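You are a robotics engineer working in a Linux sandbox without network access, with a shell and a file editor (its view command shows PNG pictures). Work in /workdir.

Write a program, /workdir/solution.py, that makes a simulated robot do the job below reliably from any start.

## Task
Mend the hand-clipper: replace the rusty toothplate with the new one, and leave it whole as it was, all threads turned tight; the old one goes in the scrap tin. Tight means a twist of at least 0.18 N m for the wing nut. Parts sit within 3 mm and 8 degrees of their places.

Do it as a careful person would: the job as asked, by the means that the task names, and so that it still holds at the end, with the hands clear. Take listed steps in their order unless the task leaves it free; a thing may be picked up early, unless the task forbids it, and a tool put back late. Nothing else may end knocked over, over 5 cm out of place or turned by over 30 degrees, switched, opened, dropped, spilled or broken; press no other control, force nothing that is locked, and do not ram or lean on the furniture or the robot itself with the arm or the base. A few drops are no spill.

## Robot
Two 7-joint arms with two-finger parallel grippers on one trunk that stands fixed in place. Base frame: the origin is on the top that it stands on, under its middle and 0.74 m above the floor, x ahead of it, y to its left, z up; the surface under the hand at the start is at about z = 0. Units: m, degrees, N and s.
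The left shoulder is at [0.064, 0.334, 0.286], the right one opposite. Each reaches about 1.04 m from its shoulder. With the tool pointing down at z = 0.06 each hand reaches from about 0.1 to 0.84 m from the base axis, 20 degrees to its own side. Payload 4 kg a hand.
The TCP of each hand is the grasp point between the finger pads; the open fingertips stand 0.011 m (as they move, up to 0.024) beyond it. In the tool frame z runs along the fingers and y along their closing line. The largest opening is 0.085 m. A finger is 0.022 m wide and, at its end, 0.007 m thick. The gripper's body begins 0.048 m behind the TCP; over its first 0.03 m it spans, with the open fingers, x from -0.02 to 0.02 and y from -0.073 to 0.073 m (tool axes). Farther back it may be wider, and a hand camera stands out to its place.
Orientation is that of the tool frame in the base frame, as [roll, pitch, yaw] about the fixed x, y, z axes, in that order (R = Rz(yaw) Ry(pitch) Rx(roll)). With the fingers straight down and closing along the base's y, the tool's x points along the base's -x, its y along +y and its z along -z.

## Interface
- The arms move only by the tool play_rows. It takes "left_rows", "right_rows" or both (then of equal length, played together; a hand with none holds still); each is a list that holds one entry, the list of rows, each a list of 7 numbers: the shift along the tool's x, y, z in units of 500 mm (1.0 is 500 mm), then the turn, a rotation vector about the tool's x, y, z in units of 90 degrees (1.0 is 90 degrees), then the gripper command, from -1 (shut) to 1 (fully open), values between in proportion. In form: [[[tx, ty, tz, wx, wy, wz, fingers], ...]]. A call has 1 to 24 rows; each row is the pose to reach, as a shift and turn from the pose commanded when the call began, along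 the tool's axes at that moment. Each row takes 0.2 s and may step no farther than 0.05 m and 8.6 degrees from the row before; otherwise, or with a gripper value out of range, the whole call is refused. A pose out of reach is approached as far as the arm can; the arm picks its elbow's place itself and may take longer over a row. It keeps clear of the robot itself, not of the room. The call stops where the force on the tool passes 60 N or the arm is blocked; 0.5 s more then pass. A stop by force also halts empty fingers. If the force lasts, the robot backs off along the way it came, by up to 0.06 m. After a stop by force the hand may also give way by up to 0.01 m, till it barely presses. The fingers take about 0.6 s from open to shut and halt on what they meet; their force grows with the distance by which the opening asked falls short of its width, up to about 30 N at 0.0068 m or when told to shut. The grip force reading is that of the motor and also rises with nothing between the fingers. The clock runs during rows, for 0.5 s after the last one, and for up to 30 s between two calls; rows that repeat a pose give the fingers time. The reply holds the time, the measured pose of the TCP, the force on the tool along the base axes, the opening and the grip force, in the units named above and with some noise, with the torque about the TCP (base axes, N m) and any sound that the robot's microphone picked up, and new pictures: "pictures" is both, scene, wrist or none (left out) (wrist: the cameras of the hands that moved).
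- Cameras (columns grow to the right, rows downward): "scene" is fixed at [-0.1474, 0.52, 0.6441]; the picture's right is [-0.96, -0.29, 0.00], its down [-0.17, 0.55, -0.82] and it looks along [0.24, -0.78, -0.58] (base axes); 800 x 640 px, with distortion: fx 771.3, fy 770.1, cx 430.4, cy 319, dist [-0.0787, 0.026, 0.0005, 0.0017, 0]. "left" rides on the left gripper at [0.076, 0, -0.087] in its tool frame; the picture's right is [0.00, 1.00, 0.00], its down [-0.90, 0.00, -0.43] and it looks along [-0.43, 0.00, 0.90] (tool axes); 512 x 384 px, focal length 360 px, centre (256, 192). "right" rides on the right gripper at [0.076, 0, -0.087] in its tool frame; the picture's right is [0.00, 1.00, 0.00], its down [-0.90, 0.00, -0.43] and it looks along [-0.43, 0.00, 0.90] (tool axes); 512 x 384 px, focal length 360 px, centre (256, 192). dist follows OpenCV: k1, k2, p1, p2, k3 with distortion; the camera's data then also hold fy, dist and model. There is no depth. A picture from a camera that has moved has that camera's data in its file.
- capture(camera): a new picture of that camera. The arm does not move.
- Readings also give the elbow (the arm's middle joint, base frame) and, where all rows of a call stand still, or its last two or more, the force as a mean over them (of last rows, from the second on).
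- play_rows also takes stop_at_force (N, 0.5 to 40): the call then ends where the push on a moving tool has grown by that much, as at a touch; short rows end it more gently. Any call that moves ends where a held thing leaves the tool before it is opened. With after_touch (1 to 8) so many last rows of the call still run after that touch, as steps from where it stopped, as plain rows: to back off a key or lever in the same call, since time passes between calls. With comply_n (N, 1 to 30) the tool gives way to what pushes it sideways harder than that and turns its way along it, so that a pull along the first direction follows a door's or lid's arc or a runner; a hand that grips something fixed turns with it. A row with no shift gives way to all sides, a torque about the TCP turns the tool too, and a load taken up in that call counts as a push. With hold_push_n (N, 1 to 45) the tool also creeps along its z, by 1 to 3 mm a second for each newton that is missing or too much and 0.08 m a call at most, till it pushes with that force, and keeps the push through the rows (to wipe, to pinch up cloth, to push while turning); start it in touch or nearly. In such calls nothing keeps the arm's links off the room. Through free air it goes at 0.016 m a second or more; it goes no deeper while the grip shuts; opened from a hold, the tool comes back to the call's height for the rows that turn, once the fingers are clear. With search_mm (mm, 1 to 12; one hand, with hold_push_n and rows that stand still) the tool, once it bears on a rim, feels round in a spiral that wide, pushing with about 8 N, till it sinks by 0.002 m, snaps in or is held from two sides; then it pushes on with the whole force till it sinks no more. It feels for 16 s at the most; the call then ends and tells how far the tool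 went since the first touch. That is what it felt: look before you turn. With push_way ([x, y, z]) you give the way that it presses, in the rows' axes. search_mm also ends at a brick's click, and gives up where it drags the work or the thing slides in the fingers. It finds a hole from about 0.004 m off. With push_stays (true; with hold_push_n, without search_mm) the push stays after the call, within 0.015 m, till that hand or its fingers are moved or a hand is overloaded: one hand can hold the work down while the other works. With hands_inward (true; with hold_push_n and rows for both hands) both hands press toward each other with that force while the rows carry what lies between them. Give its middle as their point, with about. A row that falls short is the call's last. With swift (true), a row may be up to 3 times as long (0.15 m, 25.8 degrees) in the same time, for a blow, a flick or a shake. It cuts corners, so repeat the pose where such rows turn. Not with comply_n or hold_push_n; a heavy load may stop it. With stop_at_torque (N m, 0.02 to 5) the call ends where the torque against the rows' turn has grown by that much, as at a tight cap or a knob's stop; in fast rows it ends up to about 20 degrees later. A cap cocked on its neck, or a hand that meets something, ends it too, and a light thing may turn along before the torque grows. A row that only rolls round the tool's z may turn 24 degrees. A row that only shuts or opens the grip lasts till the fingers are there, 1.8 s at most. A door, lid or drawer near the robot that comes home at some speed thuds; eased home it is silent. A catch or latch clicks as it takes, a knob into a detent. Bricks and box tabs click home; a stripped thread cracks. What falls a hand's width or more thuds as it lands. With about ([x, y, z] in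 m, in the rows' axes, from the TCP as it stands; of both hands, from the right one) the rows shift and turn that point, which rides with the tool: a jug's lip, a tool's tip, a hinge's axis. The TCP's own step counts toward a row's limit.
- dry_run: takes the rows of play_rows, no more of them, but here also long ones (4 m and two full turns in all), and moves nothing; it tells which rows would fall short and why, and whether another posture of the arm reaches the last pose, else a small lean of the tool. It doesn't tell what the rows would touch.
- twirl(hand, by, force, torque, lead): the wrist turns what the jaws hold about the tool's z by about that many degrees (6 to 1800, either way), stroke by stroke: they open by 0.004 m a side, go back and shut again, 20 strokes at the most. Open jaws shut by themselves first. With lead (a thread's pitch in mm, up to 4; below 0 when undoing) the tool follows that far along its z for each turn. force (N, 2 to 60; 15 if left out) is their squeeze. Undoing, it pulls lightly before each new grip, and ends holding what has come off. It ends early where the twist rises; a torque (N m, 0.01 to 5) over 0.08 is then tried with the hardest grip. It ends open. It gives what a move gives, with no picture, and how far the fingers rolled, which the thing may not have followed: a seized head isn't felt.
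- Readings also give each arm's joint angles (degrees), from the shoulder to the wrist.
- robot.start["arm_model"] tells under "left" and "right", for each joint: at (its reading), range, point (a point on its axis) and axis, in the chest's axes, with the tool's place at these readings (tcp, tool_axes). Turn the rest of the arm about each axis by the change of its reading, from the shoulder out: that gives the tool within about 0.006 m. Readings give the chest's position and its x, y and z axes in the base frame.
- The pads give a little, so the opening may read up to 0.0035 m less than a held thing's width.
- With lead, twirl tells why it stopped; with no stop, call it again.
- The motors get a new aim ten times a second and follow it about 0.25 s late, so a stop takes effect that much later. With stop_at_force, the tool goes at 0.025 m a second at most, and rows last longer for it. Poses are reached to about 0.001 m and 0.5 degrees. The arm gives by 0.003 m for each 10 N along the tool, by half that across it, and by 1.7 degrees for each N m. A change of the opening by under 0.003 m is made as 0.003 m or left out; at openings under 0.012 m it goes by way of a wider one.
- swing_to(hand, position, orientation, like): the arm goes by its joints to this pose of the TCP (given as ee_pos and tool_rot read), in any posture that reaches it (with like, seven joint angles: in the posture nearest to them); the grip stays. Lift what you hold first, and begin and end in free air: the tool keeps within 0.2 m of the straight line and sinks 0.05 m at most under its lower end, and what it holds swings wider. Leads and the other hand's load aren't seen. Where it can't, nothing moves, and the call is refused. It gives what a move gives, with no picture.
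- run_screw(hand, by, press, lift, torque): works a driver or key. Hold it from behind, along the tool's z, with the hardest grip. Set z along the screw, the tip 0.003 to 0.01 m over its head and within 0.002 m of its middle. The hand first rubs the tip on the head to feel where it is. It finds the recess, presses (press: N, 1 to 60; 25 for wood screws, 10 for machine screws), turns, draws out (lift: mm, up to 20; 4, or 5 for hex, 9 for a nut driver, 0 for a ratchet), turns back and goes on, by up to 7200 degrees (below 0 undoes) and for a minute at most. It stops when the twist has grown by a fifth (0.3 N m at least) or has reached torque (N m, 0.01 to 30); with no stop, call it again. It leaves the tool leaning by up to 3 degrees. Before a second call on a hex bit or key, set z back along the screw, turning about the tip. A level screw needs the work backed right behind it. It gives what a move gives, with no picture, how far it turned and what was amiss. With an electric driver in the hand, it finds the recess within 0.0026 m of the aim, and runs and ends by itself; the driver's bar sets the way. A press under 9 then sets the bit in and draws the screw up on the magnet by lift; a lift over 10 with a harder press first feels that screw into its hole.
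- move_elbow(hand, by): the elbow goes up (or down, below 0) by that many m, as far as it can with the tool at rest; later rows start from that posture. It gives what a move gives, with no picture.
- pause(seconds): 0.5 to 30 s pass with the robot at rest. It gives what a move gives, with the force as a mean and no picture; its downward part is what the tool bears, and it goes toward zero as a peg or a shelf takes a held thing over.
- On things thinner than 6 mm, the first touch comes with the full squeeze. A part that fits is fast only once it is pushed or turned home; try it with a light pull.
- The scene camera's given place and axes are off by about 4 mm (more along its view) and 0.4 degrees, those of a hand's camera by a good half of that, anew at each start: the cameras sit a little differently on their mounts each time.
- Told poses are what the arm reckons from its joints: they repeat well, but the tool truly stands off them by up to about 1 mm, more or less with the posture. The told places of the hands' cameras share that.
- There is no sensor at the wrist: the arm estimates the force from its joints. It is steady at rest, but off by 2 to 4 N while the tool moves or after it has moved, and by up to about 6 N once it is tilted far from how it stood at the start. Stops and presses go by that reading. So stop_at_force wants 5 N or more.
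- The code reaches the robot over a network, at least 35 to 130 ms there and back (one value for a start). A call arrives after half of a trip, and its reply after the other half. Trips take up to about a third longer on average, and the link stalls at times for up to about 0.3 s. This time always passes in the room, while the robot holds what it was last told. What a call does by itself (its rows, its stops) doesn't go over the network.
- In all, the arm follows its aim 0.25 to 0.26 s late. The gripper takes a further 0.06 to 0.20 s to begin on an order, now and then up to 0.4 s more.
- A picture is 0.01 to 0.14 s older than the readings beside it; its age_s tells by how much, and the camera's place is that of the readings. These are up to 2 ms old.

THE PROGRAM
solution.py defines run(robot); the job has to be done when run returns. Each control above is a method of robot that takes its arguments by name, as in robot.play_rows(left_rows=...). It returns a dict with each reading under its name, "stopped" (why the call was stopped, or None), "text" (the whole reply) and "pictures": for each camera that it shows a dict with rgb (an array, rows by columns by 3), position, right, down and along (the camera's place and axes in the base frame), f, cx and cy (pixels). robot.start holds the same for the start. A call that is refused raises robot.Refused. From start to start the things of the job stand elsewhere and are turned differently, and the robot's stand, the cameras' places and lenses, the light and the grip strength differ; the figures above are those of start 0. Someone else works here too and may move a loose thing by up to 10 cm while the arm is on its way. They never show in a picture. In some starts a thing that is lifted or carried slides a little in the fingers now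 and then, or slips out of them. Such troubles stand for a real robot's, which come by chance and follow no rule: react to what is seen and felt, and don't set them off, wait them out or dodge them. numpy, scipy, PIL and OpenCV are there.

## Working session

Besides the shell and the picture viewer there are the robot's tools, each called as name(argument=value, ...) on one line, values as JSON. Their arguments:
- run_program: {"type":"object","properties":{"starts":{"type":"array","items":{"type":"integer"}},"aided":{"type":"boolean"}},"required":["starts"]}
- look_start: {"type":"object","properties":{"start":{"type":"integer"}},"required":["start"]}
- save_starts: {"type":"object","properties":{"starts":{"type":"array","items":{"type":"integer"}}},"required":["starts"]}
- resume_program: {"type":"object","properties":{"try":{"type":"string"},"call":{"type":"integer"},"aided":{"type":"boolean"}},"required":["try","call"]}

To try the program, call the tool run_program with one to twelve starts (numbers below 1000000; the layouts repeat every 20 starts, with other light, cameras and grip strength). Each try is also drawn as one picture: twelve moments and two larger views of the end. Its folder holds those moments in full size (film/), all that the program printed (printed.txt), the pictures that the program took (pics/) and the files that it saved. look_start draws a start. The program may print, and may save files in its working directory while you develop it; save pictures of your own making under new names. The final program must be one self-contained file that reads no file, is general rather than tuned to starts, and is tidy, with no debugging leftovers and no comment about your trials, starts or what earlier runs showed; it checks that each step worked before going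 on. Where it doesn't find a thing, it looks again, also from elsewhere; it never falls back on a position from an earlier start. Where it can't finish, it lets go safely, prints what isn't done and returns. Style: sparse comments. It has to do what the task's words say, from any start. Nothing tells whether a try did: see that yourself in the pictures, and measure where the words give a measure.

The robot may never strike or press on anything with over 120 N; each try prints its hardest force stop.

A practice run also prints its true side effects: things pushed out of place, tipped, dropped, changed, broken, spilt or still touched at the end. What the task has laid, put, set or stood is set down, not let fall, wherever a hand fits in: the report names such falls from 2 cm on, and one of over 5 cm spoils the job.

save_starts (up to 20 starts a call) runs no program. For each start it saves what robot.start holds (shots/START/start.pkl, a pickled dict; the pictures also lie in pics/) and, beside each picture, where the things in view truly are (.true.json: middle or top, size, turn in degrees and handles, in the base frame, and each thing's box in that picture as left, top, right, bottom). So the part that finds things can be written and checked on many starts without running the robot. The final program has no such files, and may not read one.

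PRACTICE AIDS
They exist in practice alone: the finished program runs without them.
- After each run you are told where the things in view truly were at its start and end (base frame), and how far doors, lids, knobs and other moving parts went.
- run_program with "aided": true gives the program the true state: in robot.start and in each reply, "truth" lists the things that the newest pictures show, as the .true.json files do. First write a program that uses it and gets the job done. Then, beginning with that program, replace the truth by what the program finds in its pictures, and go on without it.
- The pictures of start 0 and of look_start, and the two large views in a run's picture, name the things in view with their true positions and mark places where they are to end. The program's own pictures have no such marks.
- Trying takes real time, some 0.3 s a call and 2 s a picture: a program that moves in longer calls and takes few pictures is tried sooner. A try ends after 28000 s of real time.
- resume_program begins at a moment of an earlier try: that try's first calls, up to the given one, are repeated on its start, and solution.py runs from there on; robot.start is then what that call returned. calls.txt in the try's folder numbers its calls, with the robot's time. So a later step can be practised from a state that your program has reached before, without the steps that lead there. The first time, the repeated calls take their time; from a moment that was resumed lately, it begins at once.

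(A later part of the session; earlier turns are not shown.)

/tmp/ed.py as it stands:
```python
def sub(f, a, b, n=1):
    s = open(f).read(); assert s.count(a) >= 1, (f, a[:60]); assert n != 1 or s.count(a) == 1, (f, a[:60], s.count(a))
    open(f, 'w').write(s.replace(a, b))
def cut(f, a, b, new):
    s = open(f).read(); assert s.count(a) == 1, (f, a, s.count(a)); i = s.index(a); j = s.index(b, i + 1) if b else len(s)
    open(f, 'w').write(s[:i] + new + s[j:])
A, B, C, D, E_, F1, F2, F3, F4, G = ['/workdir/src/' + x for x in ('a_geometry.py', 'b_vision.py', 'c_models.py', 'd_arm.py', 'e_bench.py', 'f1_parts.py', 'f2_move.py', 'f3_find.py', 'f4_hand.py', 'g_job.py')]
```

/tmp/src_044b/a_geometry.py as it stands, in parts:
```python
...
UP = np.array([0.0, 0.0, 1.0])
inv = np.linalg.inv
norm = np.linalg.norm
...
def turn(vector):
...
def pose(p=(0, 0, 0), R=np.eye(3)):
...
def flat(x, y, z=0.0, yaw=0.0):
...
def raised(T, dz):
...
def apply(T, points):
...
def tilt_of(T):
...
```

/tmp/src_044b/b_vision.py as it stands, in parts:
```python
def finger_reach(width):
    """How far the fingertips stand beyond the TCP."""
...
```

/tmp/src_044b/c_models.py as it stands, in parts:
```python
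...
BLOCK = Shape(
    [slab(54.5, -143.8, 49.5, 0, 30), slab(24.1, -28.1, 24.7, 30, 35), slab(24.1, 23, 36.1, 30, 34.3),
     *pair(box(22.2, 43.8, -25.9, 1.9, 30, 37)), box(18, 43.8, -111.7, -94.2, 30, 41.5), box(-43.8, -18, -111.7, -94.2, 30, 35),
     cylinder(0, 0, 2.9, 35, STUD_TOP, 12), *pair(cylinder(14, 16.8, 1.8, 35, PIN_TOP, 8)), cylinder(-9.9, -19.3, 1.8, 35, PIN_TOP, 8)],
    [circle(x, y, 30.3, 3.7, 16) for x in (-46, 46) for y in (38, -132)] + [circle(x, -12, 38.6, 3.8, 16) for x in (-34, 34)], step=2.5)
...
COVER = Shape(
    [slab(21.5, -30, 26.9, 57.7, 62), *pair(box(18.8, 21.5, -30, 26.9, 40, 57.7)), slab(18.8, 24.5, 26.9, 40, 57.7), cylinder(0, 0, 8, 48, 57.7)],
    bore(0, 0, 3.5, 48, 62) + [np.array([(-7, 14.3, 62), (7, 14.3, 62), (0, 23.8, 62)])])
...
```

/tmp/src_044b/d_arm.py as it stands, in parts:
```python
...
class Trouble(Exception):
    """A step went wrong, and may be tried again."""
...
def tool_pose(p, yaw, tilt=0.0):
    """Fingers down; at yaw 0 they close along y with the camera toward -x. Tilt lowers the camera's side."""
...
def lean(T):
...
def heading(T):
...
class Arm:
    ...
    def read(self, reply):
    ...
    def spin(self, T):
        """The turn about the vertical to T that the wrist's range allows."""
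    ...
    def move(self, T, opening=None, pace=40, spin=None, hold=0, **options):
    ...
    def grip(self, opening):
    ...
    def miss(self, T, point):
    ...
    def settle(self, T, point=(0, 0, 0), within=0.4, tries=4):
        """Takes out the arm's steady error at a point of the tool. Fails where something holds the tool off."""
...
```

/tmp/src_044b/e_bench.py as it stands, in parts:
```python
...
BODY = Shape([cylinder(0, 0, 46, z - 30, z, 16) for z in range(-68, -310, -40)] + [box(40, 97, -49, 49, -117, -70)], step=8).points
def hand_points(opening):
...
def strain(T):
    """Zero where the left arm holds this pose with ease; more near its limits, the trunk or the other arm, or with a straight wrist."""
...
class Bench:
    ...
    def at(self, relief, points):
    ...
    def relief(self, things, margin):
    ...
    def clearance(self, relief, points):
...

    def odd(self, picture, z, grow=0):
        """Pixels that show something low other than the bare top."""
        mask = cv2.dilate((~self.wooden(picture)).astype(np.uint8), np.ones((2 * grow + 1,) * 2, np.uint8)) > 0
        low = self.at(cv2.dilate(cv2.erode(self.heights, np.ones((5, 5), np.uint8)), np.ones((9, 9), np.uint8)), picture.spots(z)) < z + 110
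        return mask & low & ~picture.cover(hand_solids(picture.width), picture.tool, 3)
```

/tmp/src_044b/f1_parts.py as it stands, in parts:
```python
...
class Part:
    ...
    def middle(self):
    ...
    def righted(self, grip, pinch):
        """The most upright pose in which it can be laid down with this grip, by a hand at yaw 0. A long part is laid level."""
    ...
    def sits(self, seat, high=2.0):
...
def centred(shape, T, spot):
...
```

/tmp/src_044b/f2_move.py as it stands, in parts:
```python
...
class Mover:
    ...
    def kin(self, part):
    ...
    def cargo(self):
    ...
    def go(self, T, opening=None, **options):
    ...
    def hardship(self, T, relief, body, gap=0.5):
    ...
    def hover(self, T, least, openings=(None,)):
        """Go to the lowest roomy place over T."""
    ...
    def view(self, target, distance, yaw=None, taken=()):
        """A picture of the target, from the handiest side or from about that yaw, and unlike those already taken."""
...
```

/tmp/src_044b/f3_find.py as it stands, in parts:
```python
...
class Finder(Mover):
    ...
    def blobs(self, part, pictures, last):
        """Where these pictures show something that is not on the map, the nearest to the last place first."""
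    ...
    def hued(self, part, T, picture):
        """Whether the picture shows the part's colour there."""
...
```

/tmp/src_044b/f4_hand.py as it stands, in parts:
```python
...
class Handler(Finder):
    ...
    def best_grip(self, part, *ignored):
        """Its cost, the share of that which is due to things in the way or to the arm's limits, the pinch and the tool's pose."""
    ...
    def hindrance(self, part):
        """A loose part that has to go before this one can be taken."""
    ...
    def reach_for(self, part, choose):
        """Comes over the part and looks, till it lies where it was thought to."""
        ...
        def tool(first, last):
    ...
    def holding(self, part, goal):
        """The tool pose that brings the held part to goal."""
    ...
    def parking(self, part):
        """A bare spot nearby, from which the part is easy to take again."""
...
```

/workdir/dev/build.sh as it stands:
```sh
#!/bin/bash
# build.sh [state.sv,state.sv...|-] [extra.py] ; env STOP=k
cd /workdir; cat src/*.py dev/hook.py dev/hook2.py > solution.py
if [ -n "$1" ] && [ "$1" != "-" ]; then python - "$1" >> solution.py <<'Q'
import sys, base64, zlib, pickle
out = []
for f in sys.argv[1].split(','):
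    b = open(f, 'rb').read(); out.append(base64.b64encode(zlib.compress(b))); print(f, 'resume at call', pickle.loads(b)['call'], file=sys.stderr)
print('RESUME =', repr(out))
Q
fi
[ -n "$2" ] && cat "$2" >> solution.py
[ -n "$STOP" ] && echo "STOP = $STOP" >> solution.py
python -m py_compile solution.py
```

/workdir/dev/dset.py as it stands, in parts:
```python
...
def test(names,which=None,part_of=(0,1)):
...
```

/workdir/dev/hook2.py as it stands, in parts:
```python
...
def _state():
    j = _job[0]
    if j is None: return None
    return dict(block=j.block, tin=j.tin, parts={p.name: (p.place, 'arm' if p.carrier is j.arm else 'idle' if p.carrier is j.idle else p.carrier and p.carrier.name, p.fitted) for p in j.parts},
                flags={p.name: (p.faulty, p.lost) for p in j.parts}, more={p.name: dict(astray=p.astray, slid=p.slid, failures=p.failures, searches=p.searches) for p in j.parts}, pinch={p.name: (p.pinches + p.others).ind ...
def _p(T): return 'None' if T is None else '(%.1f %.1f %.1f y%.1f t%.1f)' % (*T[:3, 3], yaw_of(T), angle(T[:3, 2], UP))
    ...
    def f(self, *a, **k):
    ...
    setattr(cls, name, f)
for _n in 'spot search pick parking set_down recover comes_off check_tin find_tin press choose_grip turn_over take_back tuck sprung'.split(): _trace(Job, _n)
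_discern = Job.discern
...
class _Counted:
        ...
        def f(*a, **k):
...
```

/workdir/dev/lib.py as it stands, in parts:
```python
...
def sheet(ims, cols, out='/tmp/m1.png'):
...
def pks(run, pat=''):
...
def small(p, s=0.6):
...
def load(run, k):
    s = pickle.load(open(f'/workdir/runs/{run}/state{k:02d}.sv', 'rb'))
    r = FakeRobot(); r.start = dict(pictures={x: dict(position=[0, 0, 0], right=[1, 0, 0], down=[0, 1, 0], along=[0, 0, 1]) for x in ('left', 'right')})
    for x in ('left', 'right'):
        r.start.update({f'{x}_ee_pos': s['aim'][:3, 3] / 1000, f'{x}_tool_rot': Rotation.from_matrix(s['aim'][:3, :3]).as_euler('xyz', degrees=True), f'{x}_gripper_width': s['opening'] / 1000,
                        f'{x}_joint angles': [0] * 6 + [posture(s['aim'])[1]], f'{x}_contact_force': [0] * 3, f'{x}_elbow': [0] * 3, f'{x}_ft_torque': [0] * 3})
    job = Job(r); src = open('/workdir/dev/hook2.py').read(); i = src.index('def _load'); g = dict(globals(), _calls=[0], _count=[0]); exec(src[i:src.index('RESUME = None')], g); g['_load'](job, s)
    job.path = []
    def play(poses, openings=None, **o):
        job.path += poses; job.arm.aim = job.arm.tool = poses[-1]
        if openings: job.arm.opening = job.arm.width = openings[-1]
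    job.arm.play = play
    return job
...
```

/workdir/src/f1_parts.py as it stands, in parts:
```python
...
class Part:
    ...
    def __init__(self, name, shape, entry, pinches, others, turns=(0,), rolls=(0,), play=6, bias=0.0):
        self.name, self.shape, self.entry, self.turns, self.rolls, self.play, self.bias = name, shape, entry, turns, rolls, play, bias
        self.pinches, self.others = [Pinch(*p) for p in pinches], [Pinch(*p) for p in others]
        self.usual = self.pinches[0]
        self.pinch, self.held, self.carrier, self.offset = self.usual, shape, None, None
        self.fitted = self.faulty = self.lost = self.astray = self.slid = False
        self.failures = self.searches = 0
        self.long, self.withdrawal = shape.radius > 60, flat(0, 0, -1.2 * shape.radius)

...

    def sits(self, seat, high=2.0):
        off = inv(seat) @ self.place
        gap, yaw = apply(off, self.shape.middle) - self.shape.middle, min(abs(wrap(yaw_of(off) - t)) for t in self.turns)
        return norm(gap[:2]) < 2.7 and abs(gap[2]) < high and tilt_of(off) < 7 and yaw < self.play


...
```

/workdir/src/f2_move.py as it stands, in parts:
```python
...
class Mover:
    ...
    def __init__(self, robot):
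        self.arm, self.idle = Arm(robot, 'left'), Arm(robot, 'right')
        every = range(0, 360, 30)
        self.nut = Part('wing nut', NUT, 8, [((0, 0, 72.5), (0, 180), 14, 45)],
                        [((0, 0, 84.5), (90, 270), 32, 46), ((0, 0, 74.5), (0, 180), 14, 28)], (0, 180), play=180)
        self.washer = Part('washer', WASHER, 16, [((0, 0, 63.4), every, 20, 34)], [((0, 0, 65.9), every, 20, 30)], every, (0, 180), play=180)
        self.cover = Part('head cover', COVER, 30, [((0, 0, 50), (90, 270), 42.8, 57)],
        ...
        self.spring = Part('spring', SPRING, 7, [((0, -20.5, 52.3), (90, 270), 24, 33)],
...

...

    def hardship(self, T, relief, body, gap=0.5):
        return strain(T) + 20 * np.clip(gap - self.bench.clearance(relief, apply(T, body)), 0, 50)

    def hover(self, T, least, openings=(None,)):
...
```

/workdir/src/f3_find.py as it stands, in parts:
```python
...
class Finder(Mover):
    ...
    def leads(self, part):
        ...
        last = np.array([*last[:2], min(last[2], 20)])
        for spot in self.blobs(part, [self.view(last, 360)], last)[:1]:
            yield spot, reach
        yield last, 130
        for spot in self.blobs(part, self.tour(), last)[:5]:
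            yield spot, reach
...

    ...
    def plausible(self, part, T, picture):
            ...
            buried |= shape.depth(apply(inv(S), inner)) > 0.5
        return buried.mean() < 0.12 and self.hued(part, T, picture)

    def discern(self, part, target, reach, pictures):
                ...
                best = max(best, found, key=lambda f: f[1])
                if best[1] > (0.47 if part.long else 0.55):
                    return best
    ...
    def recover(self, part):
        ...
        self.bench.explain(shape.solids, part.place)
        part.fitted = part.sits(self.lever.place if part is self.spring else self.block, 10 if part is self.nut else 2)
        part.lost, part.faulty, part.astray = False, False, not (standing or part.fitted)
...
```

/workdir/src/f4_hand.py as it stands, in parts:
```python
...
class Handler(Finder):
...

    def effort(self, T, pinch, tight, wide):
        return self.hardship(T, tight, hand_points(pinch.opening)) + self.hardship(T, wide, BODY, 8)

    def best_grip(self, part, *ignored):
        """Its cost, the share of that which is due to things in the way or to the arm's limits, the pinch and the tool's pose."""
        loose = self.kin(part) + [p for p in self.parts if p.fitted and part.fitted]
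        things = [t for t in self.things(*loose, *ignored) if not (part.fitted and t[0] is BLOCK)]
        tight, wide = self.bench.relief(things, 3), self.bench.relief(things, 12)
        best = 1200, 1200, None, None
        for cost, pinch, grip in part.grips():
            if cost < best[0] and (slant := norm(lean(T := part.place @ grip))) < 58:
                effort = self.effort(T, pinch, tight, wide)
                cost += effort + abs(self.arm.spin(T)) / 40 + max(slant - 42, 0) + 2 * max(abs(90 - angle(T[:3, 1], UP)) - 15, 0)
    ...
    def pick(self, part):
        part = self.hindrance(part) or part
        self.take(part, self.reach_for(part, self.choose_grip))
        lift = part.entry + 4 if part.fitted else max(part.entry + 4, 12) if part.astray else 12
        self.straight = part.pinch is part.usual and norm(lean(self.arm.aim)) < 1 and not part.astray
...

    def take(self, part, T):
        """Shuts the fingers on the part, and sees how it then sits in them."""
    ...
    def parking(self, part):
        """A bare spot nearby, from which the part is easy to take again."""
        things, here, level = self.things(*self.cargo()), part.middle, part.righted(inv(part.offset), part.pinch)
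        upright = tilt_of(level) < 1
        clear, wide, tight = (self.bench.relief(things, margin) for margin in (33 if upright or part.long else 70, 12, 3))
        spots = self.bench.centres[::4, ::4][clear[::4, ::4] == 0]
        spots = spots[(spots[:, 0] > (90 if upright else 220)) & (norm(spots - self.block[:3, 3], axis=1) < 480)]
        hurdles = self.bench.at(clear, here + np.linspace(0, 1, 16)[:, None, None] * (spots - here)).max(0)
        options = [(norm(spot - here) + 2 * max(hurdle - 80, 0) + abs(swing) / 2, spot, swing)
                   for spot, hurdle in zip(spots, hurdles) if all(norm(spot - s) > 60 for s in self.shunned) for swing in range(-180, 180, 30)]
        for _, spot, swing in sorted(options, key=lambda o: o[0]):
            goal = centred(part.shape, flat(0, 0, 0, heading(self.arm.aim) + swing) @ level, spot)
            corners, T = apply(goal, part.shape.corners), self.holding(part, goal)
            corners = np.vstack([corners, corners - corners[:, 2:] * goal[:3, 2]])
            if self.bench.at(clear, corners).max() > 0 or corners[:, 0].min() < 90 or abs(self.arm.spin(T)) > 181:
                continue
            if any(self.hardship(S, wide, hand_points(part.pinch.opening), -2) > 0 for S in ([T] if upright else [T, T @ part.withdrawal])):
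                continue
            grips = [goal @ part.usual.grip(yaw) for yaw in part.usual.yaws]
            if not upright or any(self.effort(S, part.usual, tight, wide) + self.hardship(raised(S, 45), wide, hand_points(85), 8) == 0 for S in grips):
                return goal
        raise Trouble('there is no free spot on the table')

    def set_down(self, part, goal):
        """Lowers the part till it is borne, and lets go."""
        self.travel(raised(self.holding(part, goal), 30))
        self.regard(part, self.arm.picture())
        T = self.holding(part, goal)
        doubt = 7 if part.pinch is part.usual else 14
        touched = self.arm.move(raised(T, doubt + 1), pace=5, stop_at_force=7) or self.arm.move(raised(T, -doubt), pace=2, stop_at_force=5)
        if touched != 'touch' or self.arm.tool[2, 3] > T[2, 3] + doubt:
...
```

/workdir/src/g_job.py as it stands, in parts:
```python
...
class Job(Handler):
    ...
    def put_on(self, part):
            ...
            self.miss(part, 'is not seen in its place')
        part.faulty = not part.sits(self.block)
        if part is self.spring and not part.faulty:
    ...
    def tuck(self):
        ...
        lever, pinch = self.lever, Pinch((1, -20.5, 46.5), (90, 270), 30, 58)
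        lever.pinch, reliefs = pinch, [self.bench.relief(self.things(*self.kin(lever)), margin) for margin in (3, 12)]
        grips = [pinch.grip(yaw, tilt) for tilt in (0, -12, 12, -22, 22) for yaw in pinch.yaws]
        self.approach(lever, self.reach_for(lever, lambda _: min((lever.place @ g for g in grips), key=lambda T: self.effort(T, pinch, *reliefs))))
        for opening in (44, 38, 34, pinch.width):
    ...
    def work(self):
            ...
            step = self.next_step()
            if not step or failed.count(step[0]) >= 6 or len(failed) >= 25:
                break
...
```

View /tmp/m1.png

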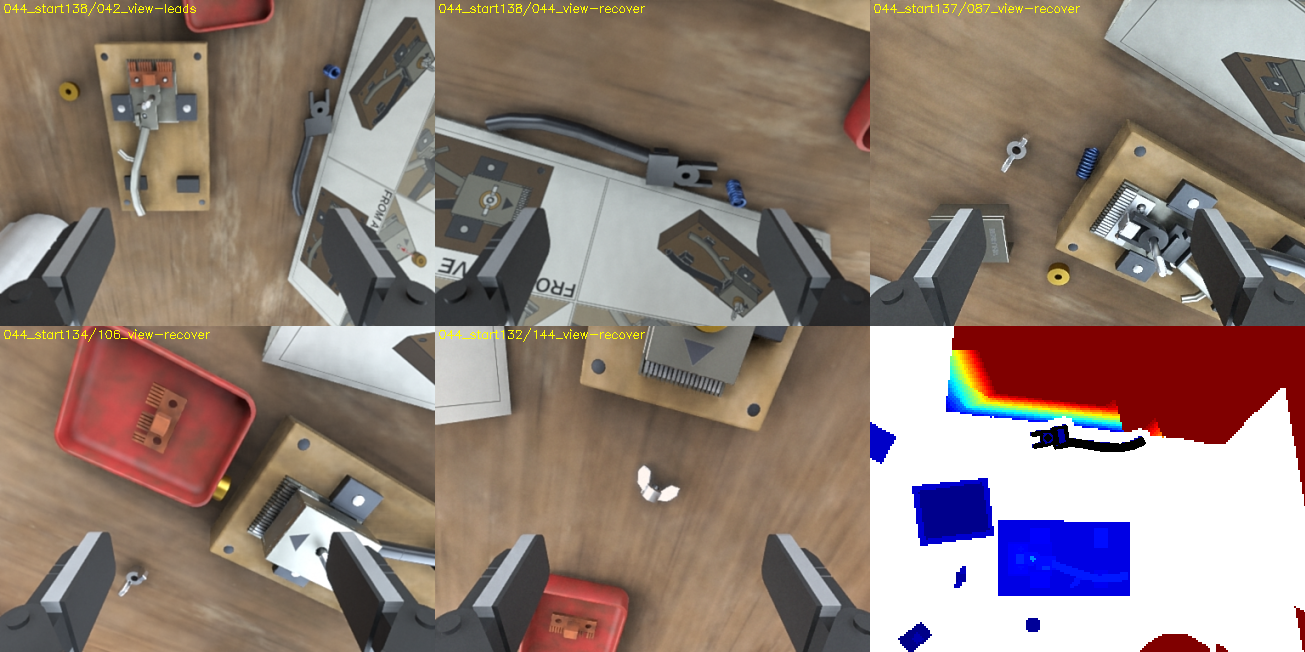

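```bash
cd /workdir; cat > /tmp/t2.py <<'E'
exec(open('/workdir/dev/lib.py').read())
job = load('044_start130', 9); self = job; part = job.cover
level = part.righted(inv(part.offset), part.pinch); print('tilt', tilt_of(level), 'lean', lean(self.holding(part, level)))
things = self.things(*self.cargo()); clear, wide = (self.bench.relief(things, m) for m in (70, 12))
spots = self.bench.centres[::8, ::8][clear[::8, ::8] == 0]; spots = spots[(spots[:, 0] > 220) & (norm(spots - self.block[:3, 3], axis=1) < 480)]
print(len(spots)); out = []
for spot in spots:
    for swing in range(-180, 180, 30):
        goal = centred(part.shape, flat(0, 0, 0, heading(self.arm.aim) + swing) @ level, spot); T = self.holding(part, goal)
        corners = apply(goal, part.shape.corners); corners = np.vstack([corners, corners - corners[:, 2:] * goal[:3, 2]])
        out.append((max(self.hardship(S, wide, hand_points(part.pinch.opening), -2) for S in (T, T @ part.withdrawal)), strain(T), self.bench.clearance(wide, apply(T, hand_points(part.pinch.opening))), self.bench.at(clear, corners).max(), abs(self.arm.spin(T)), *spot[:2], swing))
for o in sorted(out)[:12]: print(np.round(o, 1))
E
python /tmp/t2.py
```

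```text
tilt 89.08754389833601 lean [ 0. 55.  0.]
145
[   1.2    1.2   12.9   70.   180.   344.   208.  -180. ]
[   1.7    1.7   12.9    0.   180.   368.   256.  -180. ]
[   2.3    2.3   10.7    0.   180.   392.   304.  -180. ]
[   2.4    2.4   12.9   24.   180.   344.   232.  -180. ]
[   3.1    3.1   11.8   30.   180.   320.   208.  -180. ]
[   3.2    3.2   12.9    0.   180.   368.   280.  -180. ]
[  3.8   3.8   1.8  80.  150.  344.  160.  150. ]
[   3.9    3.9   12.9   24.   180.   344.   256.  -180. ]
[   3.9    3.9   12.9    0.   180.   392.   328.  -180. ]
[   4.4    4.4   12.9   24.   180.   320.   232.  -180. ]
[   4.8    4.8   12.9    0.   180.   368.   304.  -180. ]
[  4.9   4.9  12.9   0.  150.  440.  232.  150. ]
```

```bash
cd /workdir; python - <<'E'
exec(open('/tmp/ed.py').read())
sub(F2, "[((0, 0, 84.5), (90, 270), 32, 46),", "[((0, 0, 84.5), (90, 270), 34.3, 47),")
sub(F2, '''    def hardship(self, T, relief, body, gap=0.5):
        return strain(T) + 20 * np.clip(gap - self.bench.clearance(relief, apply(T, body)), 0, 50)
''', '''    def overlap(self, T, relief, body, gap=0.5):
        return 20 * np.clip(gap - self.bench.clearance(relief, apply(T, body)), 0, 50)

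    def hardship(self, T, relief, body, gap=0.5):
        return strain(T) + self.overlap(T, relief, body, gap)
''')
sub(F1, "self.failures = self.searches = 0", "self.failures = self.searches = self.fumbles = 0")
sub(F1, '''    def sits(self, seat, high=2.0):
        off = inv(seat) @ self.place
''', '''    def sits(self, T, seat, high=2.0):
        off = inv(seat) @ T
''')
sub(F3, "part.sits(self.lever.place if", "part.sits(part.place, self.lever.place if")
sub(G, "part.sits(self.block)", "part.sits(part.place, self.block)")
sub(F3, "if best[1] > (0.47 if part.long else 0.55):", "if best[1] > (0.42 if part.sits(best[0], self.block) else 0.47 if part.long else 0.55):")
sub(F3, '''        for spot in self.blobs(part, [self.view(last, 360)], last)[:1]:
            yield spot, reach
''', '''        for spot in self.blobs(part, [self.view(last, 360)], last)[:1]:
            if norm(spot - last) < 150:
                yield spot, reach
''')
sub(F3, '''        return buried.mean() < 0.12 and self.hued(part, T, picture)''', '''        return buried.mean() < 0.12 and (self.bench.at(self.bench.cores(), inner) > 90).mean() < 0.2 and self.hued(part, T, picture)''')
sub(E_, '''    def odd(self, picture, z, grow=0):''', '''    def cores(self):
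        """The heights without their fringes, and without anything thin."""
        return cv2.erode(self.heights, np.ones((5, 5), np.uint8))

    def odd(self, picture, z, grow=0):''')
sub(E_, "cv2.dilate(cv2.erode(self.heights, np.ones((5, 5), np.uint8)), np.ones((9, 9), np.uint8))", "cv2.dilate(self.cores(), np.ones((9, 9), np.uint8))")
cut(F4, "    def effort(self, T, pinch, tight, wide):", "    def best_grip", '''    def reliefs(self, things):
        return [self.bench.relief(things, margin) for margin in (0, 3, 12)]

    def effort(self, T, opening, reliefs):
        (bare, tight, wide), hand = reliefs, hand_points(opening)
        return 2 * strain(T) + self.overlap(T, bare, hand) + self.overlap(T, tight, hand) / 2 + self.overlap(T, wide, BODY, 8)

''')
sub(F4, '''        things = [t for t in self.things(*loose, *ignored) if not (part.fitted and t[0] is BLOCK)]
        tight, wide = self.bench.relief(things, 3), self.bench.relief(things, 12)
''', '''        reliefs = self.reliefs([t for t in self.things(*loose, *ignored) if not (part.fitted and t[0] is BLOCK)])
''')
sub(F4, "effort = self.effort(T, pinch, tight, wide)", "effort = self.effort(T, pinch.opening, reliefs)")
sub(F4, '''        self.take(part, self.reach_for(part, self.choose_grip))
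''', '''        if not part.fitted and (part.fumbles > 1 or self.best_grip(part)[1] > 400):
            part.fumbles = 0
            self.drag(part)
            self.miss(part, 'was hard to get at')
        T = self.reach_for(part, self.choose_grip)
        part.fumbles += 1
        self.take(part, T)
        part.fumbles = 0
''')
sub(F4, '''    def take(self, part, T):''', '''    def drag(self, part):
        """Draws a part into the open under the shut fingertips."""
        arm, things, points = self.arm, self.things(*self.kin(part)), apply(part.place, part.shape.points)
        reliefs, near = self.reliefs(things), self.bench.relief(things, 30) > 0

        def crowding(shift):
            moved = points + shift * np.array([0.3, 0.6, 1])[:, None, None]
            return 5 * (self.bench.at(reliefs[0], moved) > moved[..., 2] + 2).mean() + self.bench.at(near, moved).mean()
        shift = pose(min((turn(UP * way) @ (35, 0, 0) for way in range(0, 360, 15)), key=crowding))
        spots = [apply(part.place, p.tip) + UP * 4.5 for p in part.others[:2]] if part.long else [(*part.middle[:2], points[:, 2].max())]
        leans = [(0, 0, 0)] + [(*axis, slant) for axis in ((1, 0), (-1, 0), (0, 1), (0, -1)) for slant in (3, 20, 32, 44)]
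        options = [(slant + 20 * k, tool_pose(spot, yaw) @ pose(R=turn((x * slant, y * slant, 0))) @ flat(8 * y, -5 * x, -finger_reach(1)))
                   for k, spot in enumerate(spots) for yaw in range(0, 360, 15) for x, y, slant in leans]
        T = min(options, key=lambda o: o[0] + abs(arm.spin(o[1])) / 40 + sum(self.effort(S, 1, reliefs) for S in (o[1], shift @ o[1])))[1]
        self.hover(T, 30, (1,))
        arm.settle(arm.aim)
        if arm.move(raised(T, -8), pace=3, stop_at_force=5) and arm.tool[2, 3] < T[2, 3] + 5:
            arm.move(raised(arm.aim, -2), hold=1)
            arm.move(shift @ arm.aim, pace=4, stop_at_force=15)
        self.go(raised(arm.aim, 30))

    def take(self, part, T):''')
cut(F4, "        things, here, level = self.things(*self.cargo())", "    def set_down", '''        things, here, level = self.things(*self.cargo()), part.middle, part.righted(inv(part.offset), part.pinch)
        upright, reliefs = tilt_of(level) < 1, self.reliefs(things)
        clear, wide = self.bench.relief(things, 33 if upright or part.long else 70), reliefs[-1]
        spots = self.bench.centres[::4, ::4][clear[::4, ::4] == 0]
        spots = spots[(spots[:, 0] > (90 if upright else 220)) & (norm(spots - self.block[:3, 3], axis=1) < 480)]
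        hurdles = self.bench.at(clear, here + np.linspace(0, 1, 16)[:, None, None] * (spots - here)).max(0)
        options = [(norm(spot - here) + 2 * max(hurdle - 80, 0) + abs(swing) / 2, spot, swing)
                   for spot, hurdle in zip(spots, hurdles) if all(norm(spot - s) > 60 for s in self.shunned) for swing in range(-180, 180, 30)]
        least, best = 80, None
        for _, spot, swing in sorted(options, key=lambda o: o[0]):
            goal = centred(part.shape, flat(0, 0, 0, heading(self.arm.aim) + swing) @ level, spot)
            corners, T = apply(goal, part.shape.corners), self.holding(part, goal)
            corners = np.vstack([corners, corners - corners[:, 2:] * goal[:3, 2]])
            if self.bench.at(clear, corners).max() > 0 or corners[:, 0].min() < 90 or abs(self.arm.spin(T)) > 181:
                continue
            cost = sum(self.hardship(S, wide, hand_points(part.pinch.opening), -2) for S in ([T] if upright else [T, T @ part.withdrawal]))
            if upright and cost < least:
                grips = [goal @ part.usual.grip(yaw) for yaw in part.usual.yaws]
                cost += min(self.effort(S, part.usual.opening, reliefs) + self.hardship(raised(S, 45), wide, hand_points(85), 8) for S in grips)
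            if cost == 0:
                return goal
            if cost < least:
                least, best = cost, goal
        if best is None:
            raise Trouble('there is no free spot on the table')
        return best

''')
sub(G, "lever.pinch, reliefs = pinch, [self.bench.relief(self.things(*self.kin(lever)), margin) for margin in (3, 12)]", "lever.pinch, reliefs = pinch, self.reliefs(self.things(*self.kin(lever)))")
sub(G, "self.effort(T, pinch, *reliefs)", "self.effort(T, pinch.opening, reliefs)")
sub(G, "failed.count(step[0]) >= 6 or len(failed) >= 25", "failed.count(step[0]) >= 9 or len(failed) >= 30")
H = '/workdir/dev/hook2.py'
sub(H, "(p.pinches + p.others).index(p.pinch) for", "(p.pinches + p.others + [p.pinch]).index(p.pinch) % len(p.pinches + p.others) for")
sub(H, "searches=p.searches)", "searches=p.searches, fumbles=p.fumbles)")
sub(H, "take_back tuck sprung'", "take_back tuck sprung drag'")
E
grep -n "effort\|sits(" src/*.py | cut -c1-120; cat dev/dset.py; sed -n '/^def load/,/^def mapview/p' dev/lib.py
```

```text
src/f1_parts.py:78:    def sits(self, T, seat, high=2.0):
src/f3_find.py:178:                if best[1] > (0.42 if part.sits(best[0], self.block) else 0.47 if part.long else 0.55
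src/f3_find.py:208:        part.fitted = part.sits(part.place, self.lever.place if part is self.spring else self.block, 
src/f4_hand.py:14:    def effort(self, T, opening, reliefs):
src/f4_hand.py:25:                effort = self.effort(T, pinch.opening, reliefs)
src/f4_hand.py:26:                cost += effort + abs(self.arm.spin(T)) / 40 + max(slant - 42, 0) + 2 * max(abs(90 - an
src/f4_hand.py:29:                best = min(best, (cost, effort, pinch, T), key=lambda o: o[0])
src/f4_hand.py:46:        effort = self.best_grip(part)[1]
src/f4_hand.py:47:        if effort > 60:
src/f4_hand.py:48:            gains = {p: effort - self.best_grip(part, *self.kin(p))[1] for p in self.neighbours(part.m
src/f4_hand.py:115:        T = min(options, key=lambda o: o[0] + abs(arm.spin(o[1])) / 40 + sum(self.effort(S, 1, relief
src/f4_hand.py:209:                cost += min(self.effort(S, part.usual.opening, reliefs) + self.hardship(raised(S, 45)
src/g_job.py:197:        part.faulty = not part.sits(part.place, self.block)
src/g_job.py:208:        self.approach(lever, self.reach_for(lever, lambda _: min((lever.place @ g for g in grips), key=
exec(open('/workdir/dev/lib.py').read())
import os
TN={'washer':'brass washer','spring':'coil spring'}
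def cases(names=None):
    seen=set()
    for f in sorted(glob.glob('/workdir/runs/0[34]*/discern*.dc')):
        d=pickle.load(open(f,'rb')); r=f.split('/')[-2]
        if names and d['name'] not in names: continue
        try: P=[pk(f'{r}/{k:03d}') for k in range(d['count']-2,d['count']+1)]
        except Exception: continue
        t=truth(P).get(TN.get(d['name'],d['name']))
        if not t or norm(np.array(t['centre'][:2])*1000-d['target'][:2])>d['reach']*0.9: continue
        key=(r[4:],d['name'],tuple(np.round(np.array(t['centre'])*200)),round(t['tilt']/10),d['reach']>125)
        if key in seen: continue
        seen.add(key); yield r,d,P,t
def job_for(r,d):
    ks=[int(f[-5:-3]) for f in sorted(glob.glob(f'/workdir/runs/{r}/state*.sv')) if pickle.load(open(f,'rb'))['count']<d['count']]
    job=load(r,ks[-1]); return job,next(p for p in job.parts if p.name==d['name'])
def test(names,which=None,part_of=(0,1)):
    tot=0;bad=0;n=0
    for i,(r,d,P,t) in enumerate(cases(names)):
        if which and not any(w in f"{r}/{d['count']}" for w in which) or i%part_of[1]!=part_of[0]: continue
        try: job,part=job_for(r,d)
        except Exception as e: continue
        if part is job.spring: P.sort(key=lambda p: -job.strange(part, p).sum())
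        t0=time.process_time(); T,s=job.discern(part,d['target'],d['reach'],P); dt=time.process_time()-t0; tot+=dt; n+=1
        def err(T): return (99,99) if T is None else (norm(apply(T,part.shape.middle)-np.array(t['centre'])*1000), 0 if part is job.spring else min(abs(tilt_of(T@part.turned(0,ro))-t['tilt']) for ro in part.rolls))
        e=err(T); ok=e[0]<4.5 and e[1]<8 and s>0.4; bad+=not ok
        if not ok or dt>40 or which: print(f"{r}/{d['count']}",d['name'][-6:],'tilt',t['tilt'],'z',t['centre'][2],'| old %.2f %.0f %.0f'%(d['score'],*err(d['T'])),'| new %.2f %.0f %.0f cpu %.0f'%(s,*e,dt),'' if ok else 'BAD',flush=True)
    print('n',n,'bad',bad,'cpu %.0f'%tot)
def load(run, k):
    s = pickle.load(open(f'/workdir/runs/{run}/state{k:02d}.sv', 'rb'))
    r = FakeRobot(); r.start = dict(pictures={x: dict(position=[0, 0, 0], right=[1, 0, 0], down=[0, 1, 0], along=[0, 0, 1]) for x in ('left', 'right')})
    for x in ('left', 'right'):
        r.start.update({f'{x}_ee_pos': s['aim'][:3, 3] / 1000, f'{x}_tool_rot': Rotation.from_matrix(s['aim'][:3, :3]).as_euler('xyz', degrees=True), f'{x}_gripper_width': s['opening'] / 1000,
                        f'{x}_joint angles': [0] * 6 + [posture(s['aim'])[1]], f'{x}_contact_force': [0] * 3, f'{x}_elbow': [0] * 3, f'{x}_ft_torque': [0] * 3})
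    job = Job(r); src = open('/workdir/dev/hook2.py').read(); i = src.index('def _load'); g = dict(globals(), _calls=[0], _count=[0]); exec(src[i:src.index('RESUME = None')], g); g['_load'](job, s)
    job.path = []
    def play(poses, openings=None, **o):
        job.path += poses; job.arm.aim = job.arm.tool = poses[-1]
        if openings: job.arm.opening = job.arm.width = openings[-1]
    job.arm.play = play
    return job
def mapview(job, paths=(), s=3):
```

```bash
cd /workdir; dev/build.sh -; (python -c "
exec(open('dev/dset.py').read()); test(None, ['044_'])" > /tmp/ds.txt 2>&1 &) ; cat > /tmp/t3.py <<'E'
exec(open('/workdir/dev/lib.py').read())
for r, k, name in (('044_start138', 26, 'lever'), ('044_start137', 31, 'spring'), ('044_start134', 40, 'washer'), ('044_start135', 30, 'spring'), ('044_start132', 60, 'nut'), ('043_start118', None, 'old')):
    if k is None:
        k = max(int(f[-5:-3]) for f in glob.glob(f'/workdir/runs/{r}/state*.sv') if not pickle.load(open(f, 'rb'))['flags']['rusty toothplate'][1])
    job = load(r, k); part = getattr(job, name); t0 = time.time()
    c, e, pinch, T = job.best_grip(part)
    print(r, name, part.middle.round(), 'tilt %.0f' % tilt_of(part.place), 'cost %.0f effort %.0f' % (c, e), None if T is None else (T[:3, 3].round(1), lean(T).round(), round(heading(T))), 'hind', job.hindrance(part))
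    real = job.hover
    def hover(T, *a):
        L = sys._getframe(1).f_locals
        print('   drag', T[:3, 3].round(1), 'lean', lean(T).round(), 'h %.0f' % heading(T), 'shift', L['shift'][:2, 3].round(), 'effort', [round(job.effort(S, 1, L['reliefs'])) for S in (T, L['shift'] @ T)], 'strain %.0f' % strain(T))
        real(T, *a); print('   hover at', job.arm.aim[:3, 3].round())
    job.hover = hover
    try: job.drag(part)
    except Trouble as t: print('   ', t)
    print('   cpu %.0f' % (time.time() - t0))
job = load('044_start130', 9); G = job.parking(job.cover); print(apply(G, COVER.middle), tilt_of(G))
E
python /tmp/t3.py
```

```text
044_start138 lever [ 420. -198.    6.] tilt 178 cost 1200 effort 1200 None hind None
   drag [ 409.6 -186.3   34.6] lean [ -5. -19.   0.] h 75 shift [-34.   9.] effort [0, 0] strain 0
   hover at [ 410. -186.   80.]
   cpu 1
044_start137 spring [ 252. -106.    5.] tilt 0 cost 345 effort 267 (array([250.4, -94.1,  25.4]), array([-12.,  -2.,   0.]), -81) hind None
   drag [252.4 -99.7  35.4] lean [ 3. -0.  0.] h -90 shift [25. 25.] effort [17, 0] strain 0
   hover at [ 252. -100.   65.]
   cpu 3
044_start134 washer [ 277. -101.   10.] tilt 88 cost 664 effort 542 (array([279.9, -96.2,  33.4]), array([8., 8., 0.]), -89) hind None
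   drag [277.  -94.3  45.3] lean [ 3. -0.  0.] h 90 shift [-34.  -9.] effort [115, 102] strain 0
   hover at [277. -94.  75.]
   cpu 6
044_start135 spring [ 111. -345.    5.] tilt 0 cost 1200 effort 1200 None hind None
   drag [ 118.1 -340.8   34. ] lean [-16.  28.   0.] h 120 shift [ 30. -18.] effort [2500, 0] strain 0
    there is no room for the hand
   cpu 2
044_start132 nut [ 284. -104.    8.] tilt 97 cost 211 effort 87 (array([ 290.2, -102.7,   27.5]), array([ 5., 16.,  0.]), 76) hind None
   drag [ 283.7 -103.6   40.1] lean [0. 0. 0.] h 30 shift [35.  0.] effort [0, 0] strain 0
   hover at [ 284. -104.   70.]
   cpu 2
043_start118 old [243. -49.   6.] tilt 135 cost 587 effort 413 (array([243.4, -47.3,  32.8]), array([9., 2., 0.]), -85) hind None
   drag [243.  -49.   44.8] lean [0. 0. 0.] h 0 shift [-30.  17.] effort [0, 0] strain 0
   hover at [243. -49.  75.]
   cpu 3
[368.   244.    28.76] 89.08754389833601
```

```bash
cd /workdir; echo "MAXT = 9" > /tmp/g.py; STOP=33 dev/build.sh runs/044_start138/state26.sv /tmp/g.py; cat /tmp/ds.txt
```

```text
044_start120/31  lever tilt 1 z 0.043 | old 0.50 1 3 | new 0.50 1 3 cpu 10 
044_start120/56 handle tilt 0 z 0.03 | old 0.53 2 1 | new 0.53 2 1 cpu 7 
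044_start120/63 handle tilt 0 z 0.03 | old 0.55 2 1 | new 0.55 2 1 cpu 8 
044_start120/79  lever tilt 0 z 0.005 | old 0.54 2 2 | new 0.54 2 2 cpu 8 runs/044_start138/state26.sv resume at call 308
```

resume_program(try="044_start138", call=308, aided=true)

```text
start 138: the program ran to its end; ended at 789 s after 83 calls; force stops 0; side effects: hc handle is still touched; picture: runs/045_start138/film.png
truly, at the start (base frame, m): new toothplate middle [0.122, 0.06, 0.007], turned -51.0 degrees; thumb handle middle [0.222, -0.179, 0.044], turned 0.0 degrees; finger lever middle [0.253, -0.174, 0.047], turned 0.0 degrees; head cover middle [0.24, -0.116, 0.051], turned 0.0 degrees; brass washer middle [0.24, -0.115, 0.066], turned 0.0 degrees; wing nut middle [0.24, -0.115, 0.079], turned 0.0 degrees; rusty toothplate middle [0.24, -0.093, 0.042], turned 0.0 degrees; scrap tin top [0.312, 0.003, 0.004], turned -83.0 degrees; clipper leaflet middle [0.53, -0.204, 0.133], turned -96.0 degrees; scrap tin middle [0.312, 0.003, 0.012], turned -83.0 degrees
truly, at the end (base frame, m): new toothplate middle [0.122, 0.06, 0.007], turned -51.0 degrees; thumb handle middle [0.221, -0.179, 0.09], turned 0.0 degrees; finger lever middle [0.32, 0.185, 0.005], turned 0.0 degrees; coil spring middle [0.417, 0.247, 0.006], turned -101.0 degrees; head cover middle [0.416, 0.126, 0.011], turned 149.0 degrees; brass washer middle [0.14, -0.116, 0.004], turned 0.0 degrees; rusty toothplate middle [0.24, -0.093, 0.042], turned 0.0 degrees; scrap tin top [0.312, 0.003, 0.004], turned -83.0 degrees; scrap tin middle [0.312, 0.003, 0.012], turned -83.0 degrees; clipper leaflet middle [0.53, -0.204, 0.133], turned -96.0 degrees
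pick up the finger lever: the finger lever was hard to get at
stopped at 33
```

```bash
cd /workdir; grep -v "truth\|None at" runs/045_start138/log.txt | head -14 | cut -c1-200; STOP=48 dev/build.sh runs/044_start134/state40.sv /tmp/g.py; cat /tmp/ds.txt | awk '{print}' | grep -c .; grep "BAD\|^n " /tmp/ds.txt; grep 125 /tmp/ds.txt
```

```text
26 pick up the finger lever | call 309 t 602 cpu 1
      play {'stop_at_force': 5} touch at [ 410.1 -185.7   34.2] goal [ 409.59 -186.28   26.6 ] F [-0.1  0.3  1.3] tq [-0.02  0.22  0.02] q7 22.9 []
   t622 drag #71 finger lever (420.8 -136.8 52.3 y-32.4 t178.4) w0.0 None  
   TROUBLE Trouble('the finger lever was hard to get at') call 318 at (376.1 -176.3 62.1 y-104.5 t159.7) lution.py", line 1044, in miss
27 find the finger lever | call 320 t 626 cpu 3
      discern #75 finger lever [ 381.34 -180.54    8.  ] 100.16195977802212 score 0.57 cpu 27 [ 384.51 -189.76    7.1 ] yaw 170 tilt 179 ([0.385, -0.189, 0.005], -170.0, 180, [0.0, 0.01])
   t644 sprung #75  w85.1 True  
   t644 recover #75 finger lever (387.0 -128.2 51.8 y169.8 t179.0) w85.1 None   fitted False astray True
28 pick up the finger lever | call 332 t 644 cpu 31
   t680 spot #76 finger lever (387.5 -127.9 51.8 y169.7 t179.0) w17.7 True  score 0.53
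   t703 pick #77 finger lever (387.7 -128.5 93.0 y170.2 t179.1) w9.7 None  score 0.55
29 turn over the finger lever | call 353 t 703 cpu 32
      regard #78 finger lever still 0.57 slid 0.64 d [ 0.23  0.05 -0.39] [-0.1  -0.6   0.16]  true-est [ 0.1  0.8 -0.3] tilt 179
   t732 turn_over #78 finger lever (327.4 90.7 362.7 y-0.1 t0.1) w44.8 None  
43
044_start135/58  lever tilt 18 z 0.062 | old 0.51 102 45 | new 0.51 102 45 cpu 61 BAD
n 42 bad 1 cpu 607
044_start125/31  lever tilt 0 z 0.047 | old 0.46 2 2 | new 0.46 2 1 cpu 12 runs/044_start134/state40.sv resume at call 489
```

resume_program(try="044_start134", call=489, aided=true)

```text
start 134: the program ran to its end; ended at 1410 s after 222 calls; force stops 0; side effects: scrap tin was pushed out of place; picture: runs/046_start134/film.png
truly, at the start (base frame, m): new toothplate middle [0.175, -0.148, 0.007], turned 138.0 degrees; thumb handle middle [0.272, -0.229, 0.044], turned 0.0 degrees; finger lever middle [0.303, -0.224, 0.047], turned 0.0 degrees; head cover middle [0.29, -0.166, 0.051], turned 0.0 degrees; brass washer middle [0.29, -0.165, 0.066], turned 0.0 degrees; wing nut middle [0.29, -0.165, 0.079], turned 0.0 degrees; rusty toothplate middle [0.29, -0.143, 0.042], turned 0.0 degrees; scrap tin top [0.296, -0.04, 0.004], turned -89.0 degrees; clipper leaflet middle [0.512, -0.259, 0.133], turned -75.0 degrees; scrap tin middle [0.296, -0.04, 0.012], turned -89.0 degrees
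truly, at the end (base frame, m): new toothplate middle [0.291, -0.143, 0.042], turned -1.0 degrees; thumb handle middle [0.273, -0.229, 0.043], turned 1.0 degrees; finger lever middle [0.303, -0.224, 0.047], turned -1.0 degrees; coil spring middle [0.29, -0.185, 0.05], turned -1.0 degrees; head cover middle [0.29, -0.166, 0.051], turned 0.0 degrees; brass washer middle [0.273, -0.111, 0.009], turned 0.0 degrees; wing nut middle [0.16, -0.012, 0.01], turned 162.0 degrees; rusty toothplate middle [0.244, -0.051, 0.011], turned -3.0 degrees; scrap tin top [0.244, -0.05, 0.004], turned -92.0 degrees; clipper leaflet middle [0.512, -0.259, 0.133], turned -75.0 degrees; scrap tin middle [0.244, -0.05, 0.012], turned -92.0 degrees
pick up the washer: the washer was hard to get at
pick up the washer: the washer was hard to get at
pick up the washer: the washer was hard to get at
pick up the washer: the washer was hard to get at
stopped at 48
```

```bash
cd /workdir; grep -v "truth\|None at" runs/046_start134/log.txt | head -34 | cut -c1-200; python - <<'E'
exec(open('/workdir/dev/lib.py').read())
P = pks('046_start134', 'recover'); print([p.name for p in P])
sheet([small(p, 0.8) for p in P[1::2][:6]], 3)
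E
```

```text
40 pick up the washer | call 490 t 875 cpu 1
      play {'stop_at_force': 5} touch at [277.1 -94.8  48. ] goal [276.96 -94.31  37.3 ] F [-0.9  0.4  0.3] tq [-0.01 -0.13  0.02] q7 25.5 []
   t892 drag #102 washer (278.5 -166.9 7.9 y38.8 t88.0) w0.0 None  
   TROUBLE Trouble('the washer was hard to get at') call 497 at (242.6 -103.4 75.5 y86.1 t177.1) lution.py", line 1044, in miss
41 find the washer | call 499 t 896 cpu 6
   t906 find_tin #106  w85.1 True  
      discern #106 washer [241.34 -53.68   8.  ] 25.92016483392078 score 0.40 cpu 6 [238.1  -44.77  26.42] yaw -140 tilt 108 ([0.273, -0.111, 0.009], 0.0, 90, [-0.004, 0.022])
   t927 find_tin #109  w85.1 False  
      discern #109 washer [ 276.96 -101.02   10.24] 130 score 0.40 cpu 23 [ 264.72 -214.73   41.55] yaw -63 tilt 105 ([0.273, -0.111, 0.009], 0.0, 90, [-0.004, 0.022])
   t927 recover #109 washer (325.6 -232.9 23.3 y-150.3 t74.6) w85.1 None   fitted False astray True
42 pick up the washer | call 514 t 927 cpu 49
   t968 drag #109 washer (325.6 -232.9 23.3 y-150.3 t74.6) w0.0 None  
   TROUBLE Trouble('the washer was hard to get at') call 520 at (264.8 -214.0 98.6 y90.1 t179.7) lution.py", line 1044, in miss
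43 find the washer | call 522 t 971 cpu 53
      discern #113 washer [ 264.72 -214.73   20.  ] 130 score 0.32 cpu 23 [ 265.   -186.17   50.97] yaw 52 tilt 89 ([0.273, -0.111, 0.009], 0.0, 90, [-0.004, 0.022])
      discern #124 washer [491.15  -9.38   8.  ] 25.92016483392078 score 0.00 cpu 0 ([0.273, -0.111, 0.009], 0.0, 90, [-0.004, 0.022])
      discern #127 washer [536.62 -22.13   8.  ] 25.92016483392078 score 0.27 cpu 5 [550.62 -41.53   4.71] yaw -159 tilt 66 ([0.273, -0.111, 0.009], 0.0, 90, [-0.004, 0.022])
      discern #130 washer [ 595.56 -106.27    8.  ] 25.92016483392078 score 0.22 cpu 3 [ 572.58 -123.12    4.79] yaw -152 tilt 117 ([0.273, -0.111, 0.009], 0.0, 90, [-0.004, 0.022])
      discern #133 washer [582.18 -52.65   8.  ] 25.92016483392078 score 0.29 cpu 4 [555.47 -60.53   4.6 ] yaw -111 tilt 65 ([0.273, -0.111, 0.009], 0.0, 90, [-0.004, 0.022])
      discern #136 washer [ 290.71 -210.28   30.  ] 130 score 0.53 cpu 24 [ 253.09 -110.21   12.9 ] yaw -37 tilt 86 ([0.273, -0.111, 0.009], 0.0, 90, [-0.004, 0.022])
   t1101 recover #136 washer (251.4 -44.5 8.1 y-37.2 t86.5) w85.1 None   fitted False astray True
44 pick up the washer | call 591 t 1101 cpu 116
      play {'stop_at_force': 5} touch at [ 253.7 -102.7   47.7] goal [ 253.09 -103.5    39.27] F [0.5 2.  1.9] tq [-0.17  0.06  0.05] q7 4.6 []
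   t1147 drag #136 washer (251.4 -44.5 8.1 y-37.2 t86.5) w0.0 None  
   TROUBLE Trouble('the washer was hard to get at') call 603 at (218.7 -103.4 76.0 y89.8 t177.2) lution.py", line 1044, in miss
45 find the washer | call 605 t 1151 cpu 121
   t1162 find_tin #140  w85.1 True  
      discern #140 washer [212.75 -49.28   8.  ] 25.92016483392078 score 0.35 cpu 7 [209.24 -69.07  30.86] yaw -130 tilt 121 ([0.273, -0.111, 0.009], 0.0, 90, [-0.004, 0.022])
   t1182 find_tin #143  w85.1 False  
      discern #143 washer [ 253.09 -110.21   12.1 ] 130 score 0.40 cpu 31 [ 256.21 -109.55   22.12] yaw 0 tilt 82 ([0.273, -0.111, 0.009], 0.0, 90, [-0.004, 0.022])
   t1255 find_tin #154  w85.1 False  
      discern #154 washer [160.71 -12.02   8.  ] 25.92016483392078 score 0.25 cpu 8 [155.23  -7.2   14.63] yaw -12 tilt 87 ([0.273, -0.111, 0.009], 0.0, 90, [-0.004, 0.022])
      discern #157 washer [484.21 -21.1    8.  ] 25.92016483392078 score 0.28 cpu 7 [488.55 -50.51   6.88] yaw -69 tilt 58 ([0.273, -0.111, 0.009], 0.0, 90, [-0.004, 0.022])
      discern #160 washer [ 597.26 -121.08    8.  ] 25.92016483392078 score 0.22 cpu 5 [ 571.65 -115.49    5.82] yaw -47 tilt 119 ([0.273, -0.111, 0.009], 0.0, 90, [-0.004, 0.022])
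['046_start134/104_view-recover', '046_start134/105_view-recover', '046_start134/106_view-recover', '046_start134/107_view-recover', '046_start134/108_view-recover', '046_start134/109_view-recover', '046_start134/111_view-recover', '046_start134/112_view-recover', '046_start134/113_view-recover', '046_start134/122_view-recover', '046_start134/123_view-recover', '046_start134/124_view-recover', '046_start134/125_view-recover', '046_start134/126_view-recover', '046_start134/127_view-recover', '046_start134/128_view-recover', '046_start134/129_view-recover', '046_start134/130_view-recover', '046_start134/131_view-recover', '046_start134/132_view-recover', '046_start134/133_view-recover', '046_start134/134_view-recover', '046_start134/135_view-recover', '046_start134/136_view-recover', '046_start134/138_view-recover', '046_start134/139_view-recover', '046_start134/140_view-recover', '046_start134/141_view-recover', '046_start134/142_view-recover', '046_start134/143_view-recover', '046_start134/152_view-recover', '046_start134/153_view-recover', '046_start134/154_view-recover', '046_start134/155_view-recover', '046_start134/156_view-recover', '046_start134/157_view-recover', '046_start134/158_view-recover', '046_start134/159_view-recover', '046_start134/160_view-recover', '046_start134/161_view-recover', '046_start134/162_view-recover', '046_start134/163_view-recover', '046_start134/164_view-recover', '046_start134/165_view-recover', '046_start134/166_view-recover', '046_start134/168_view-recover', '046_start134/169_view-recover', '046_start134/170_view-recover']
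```

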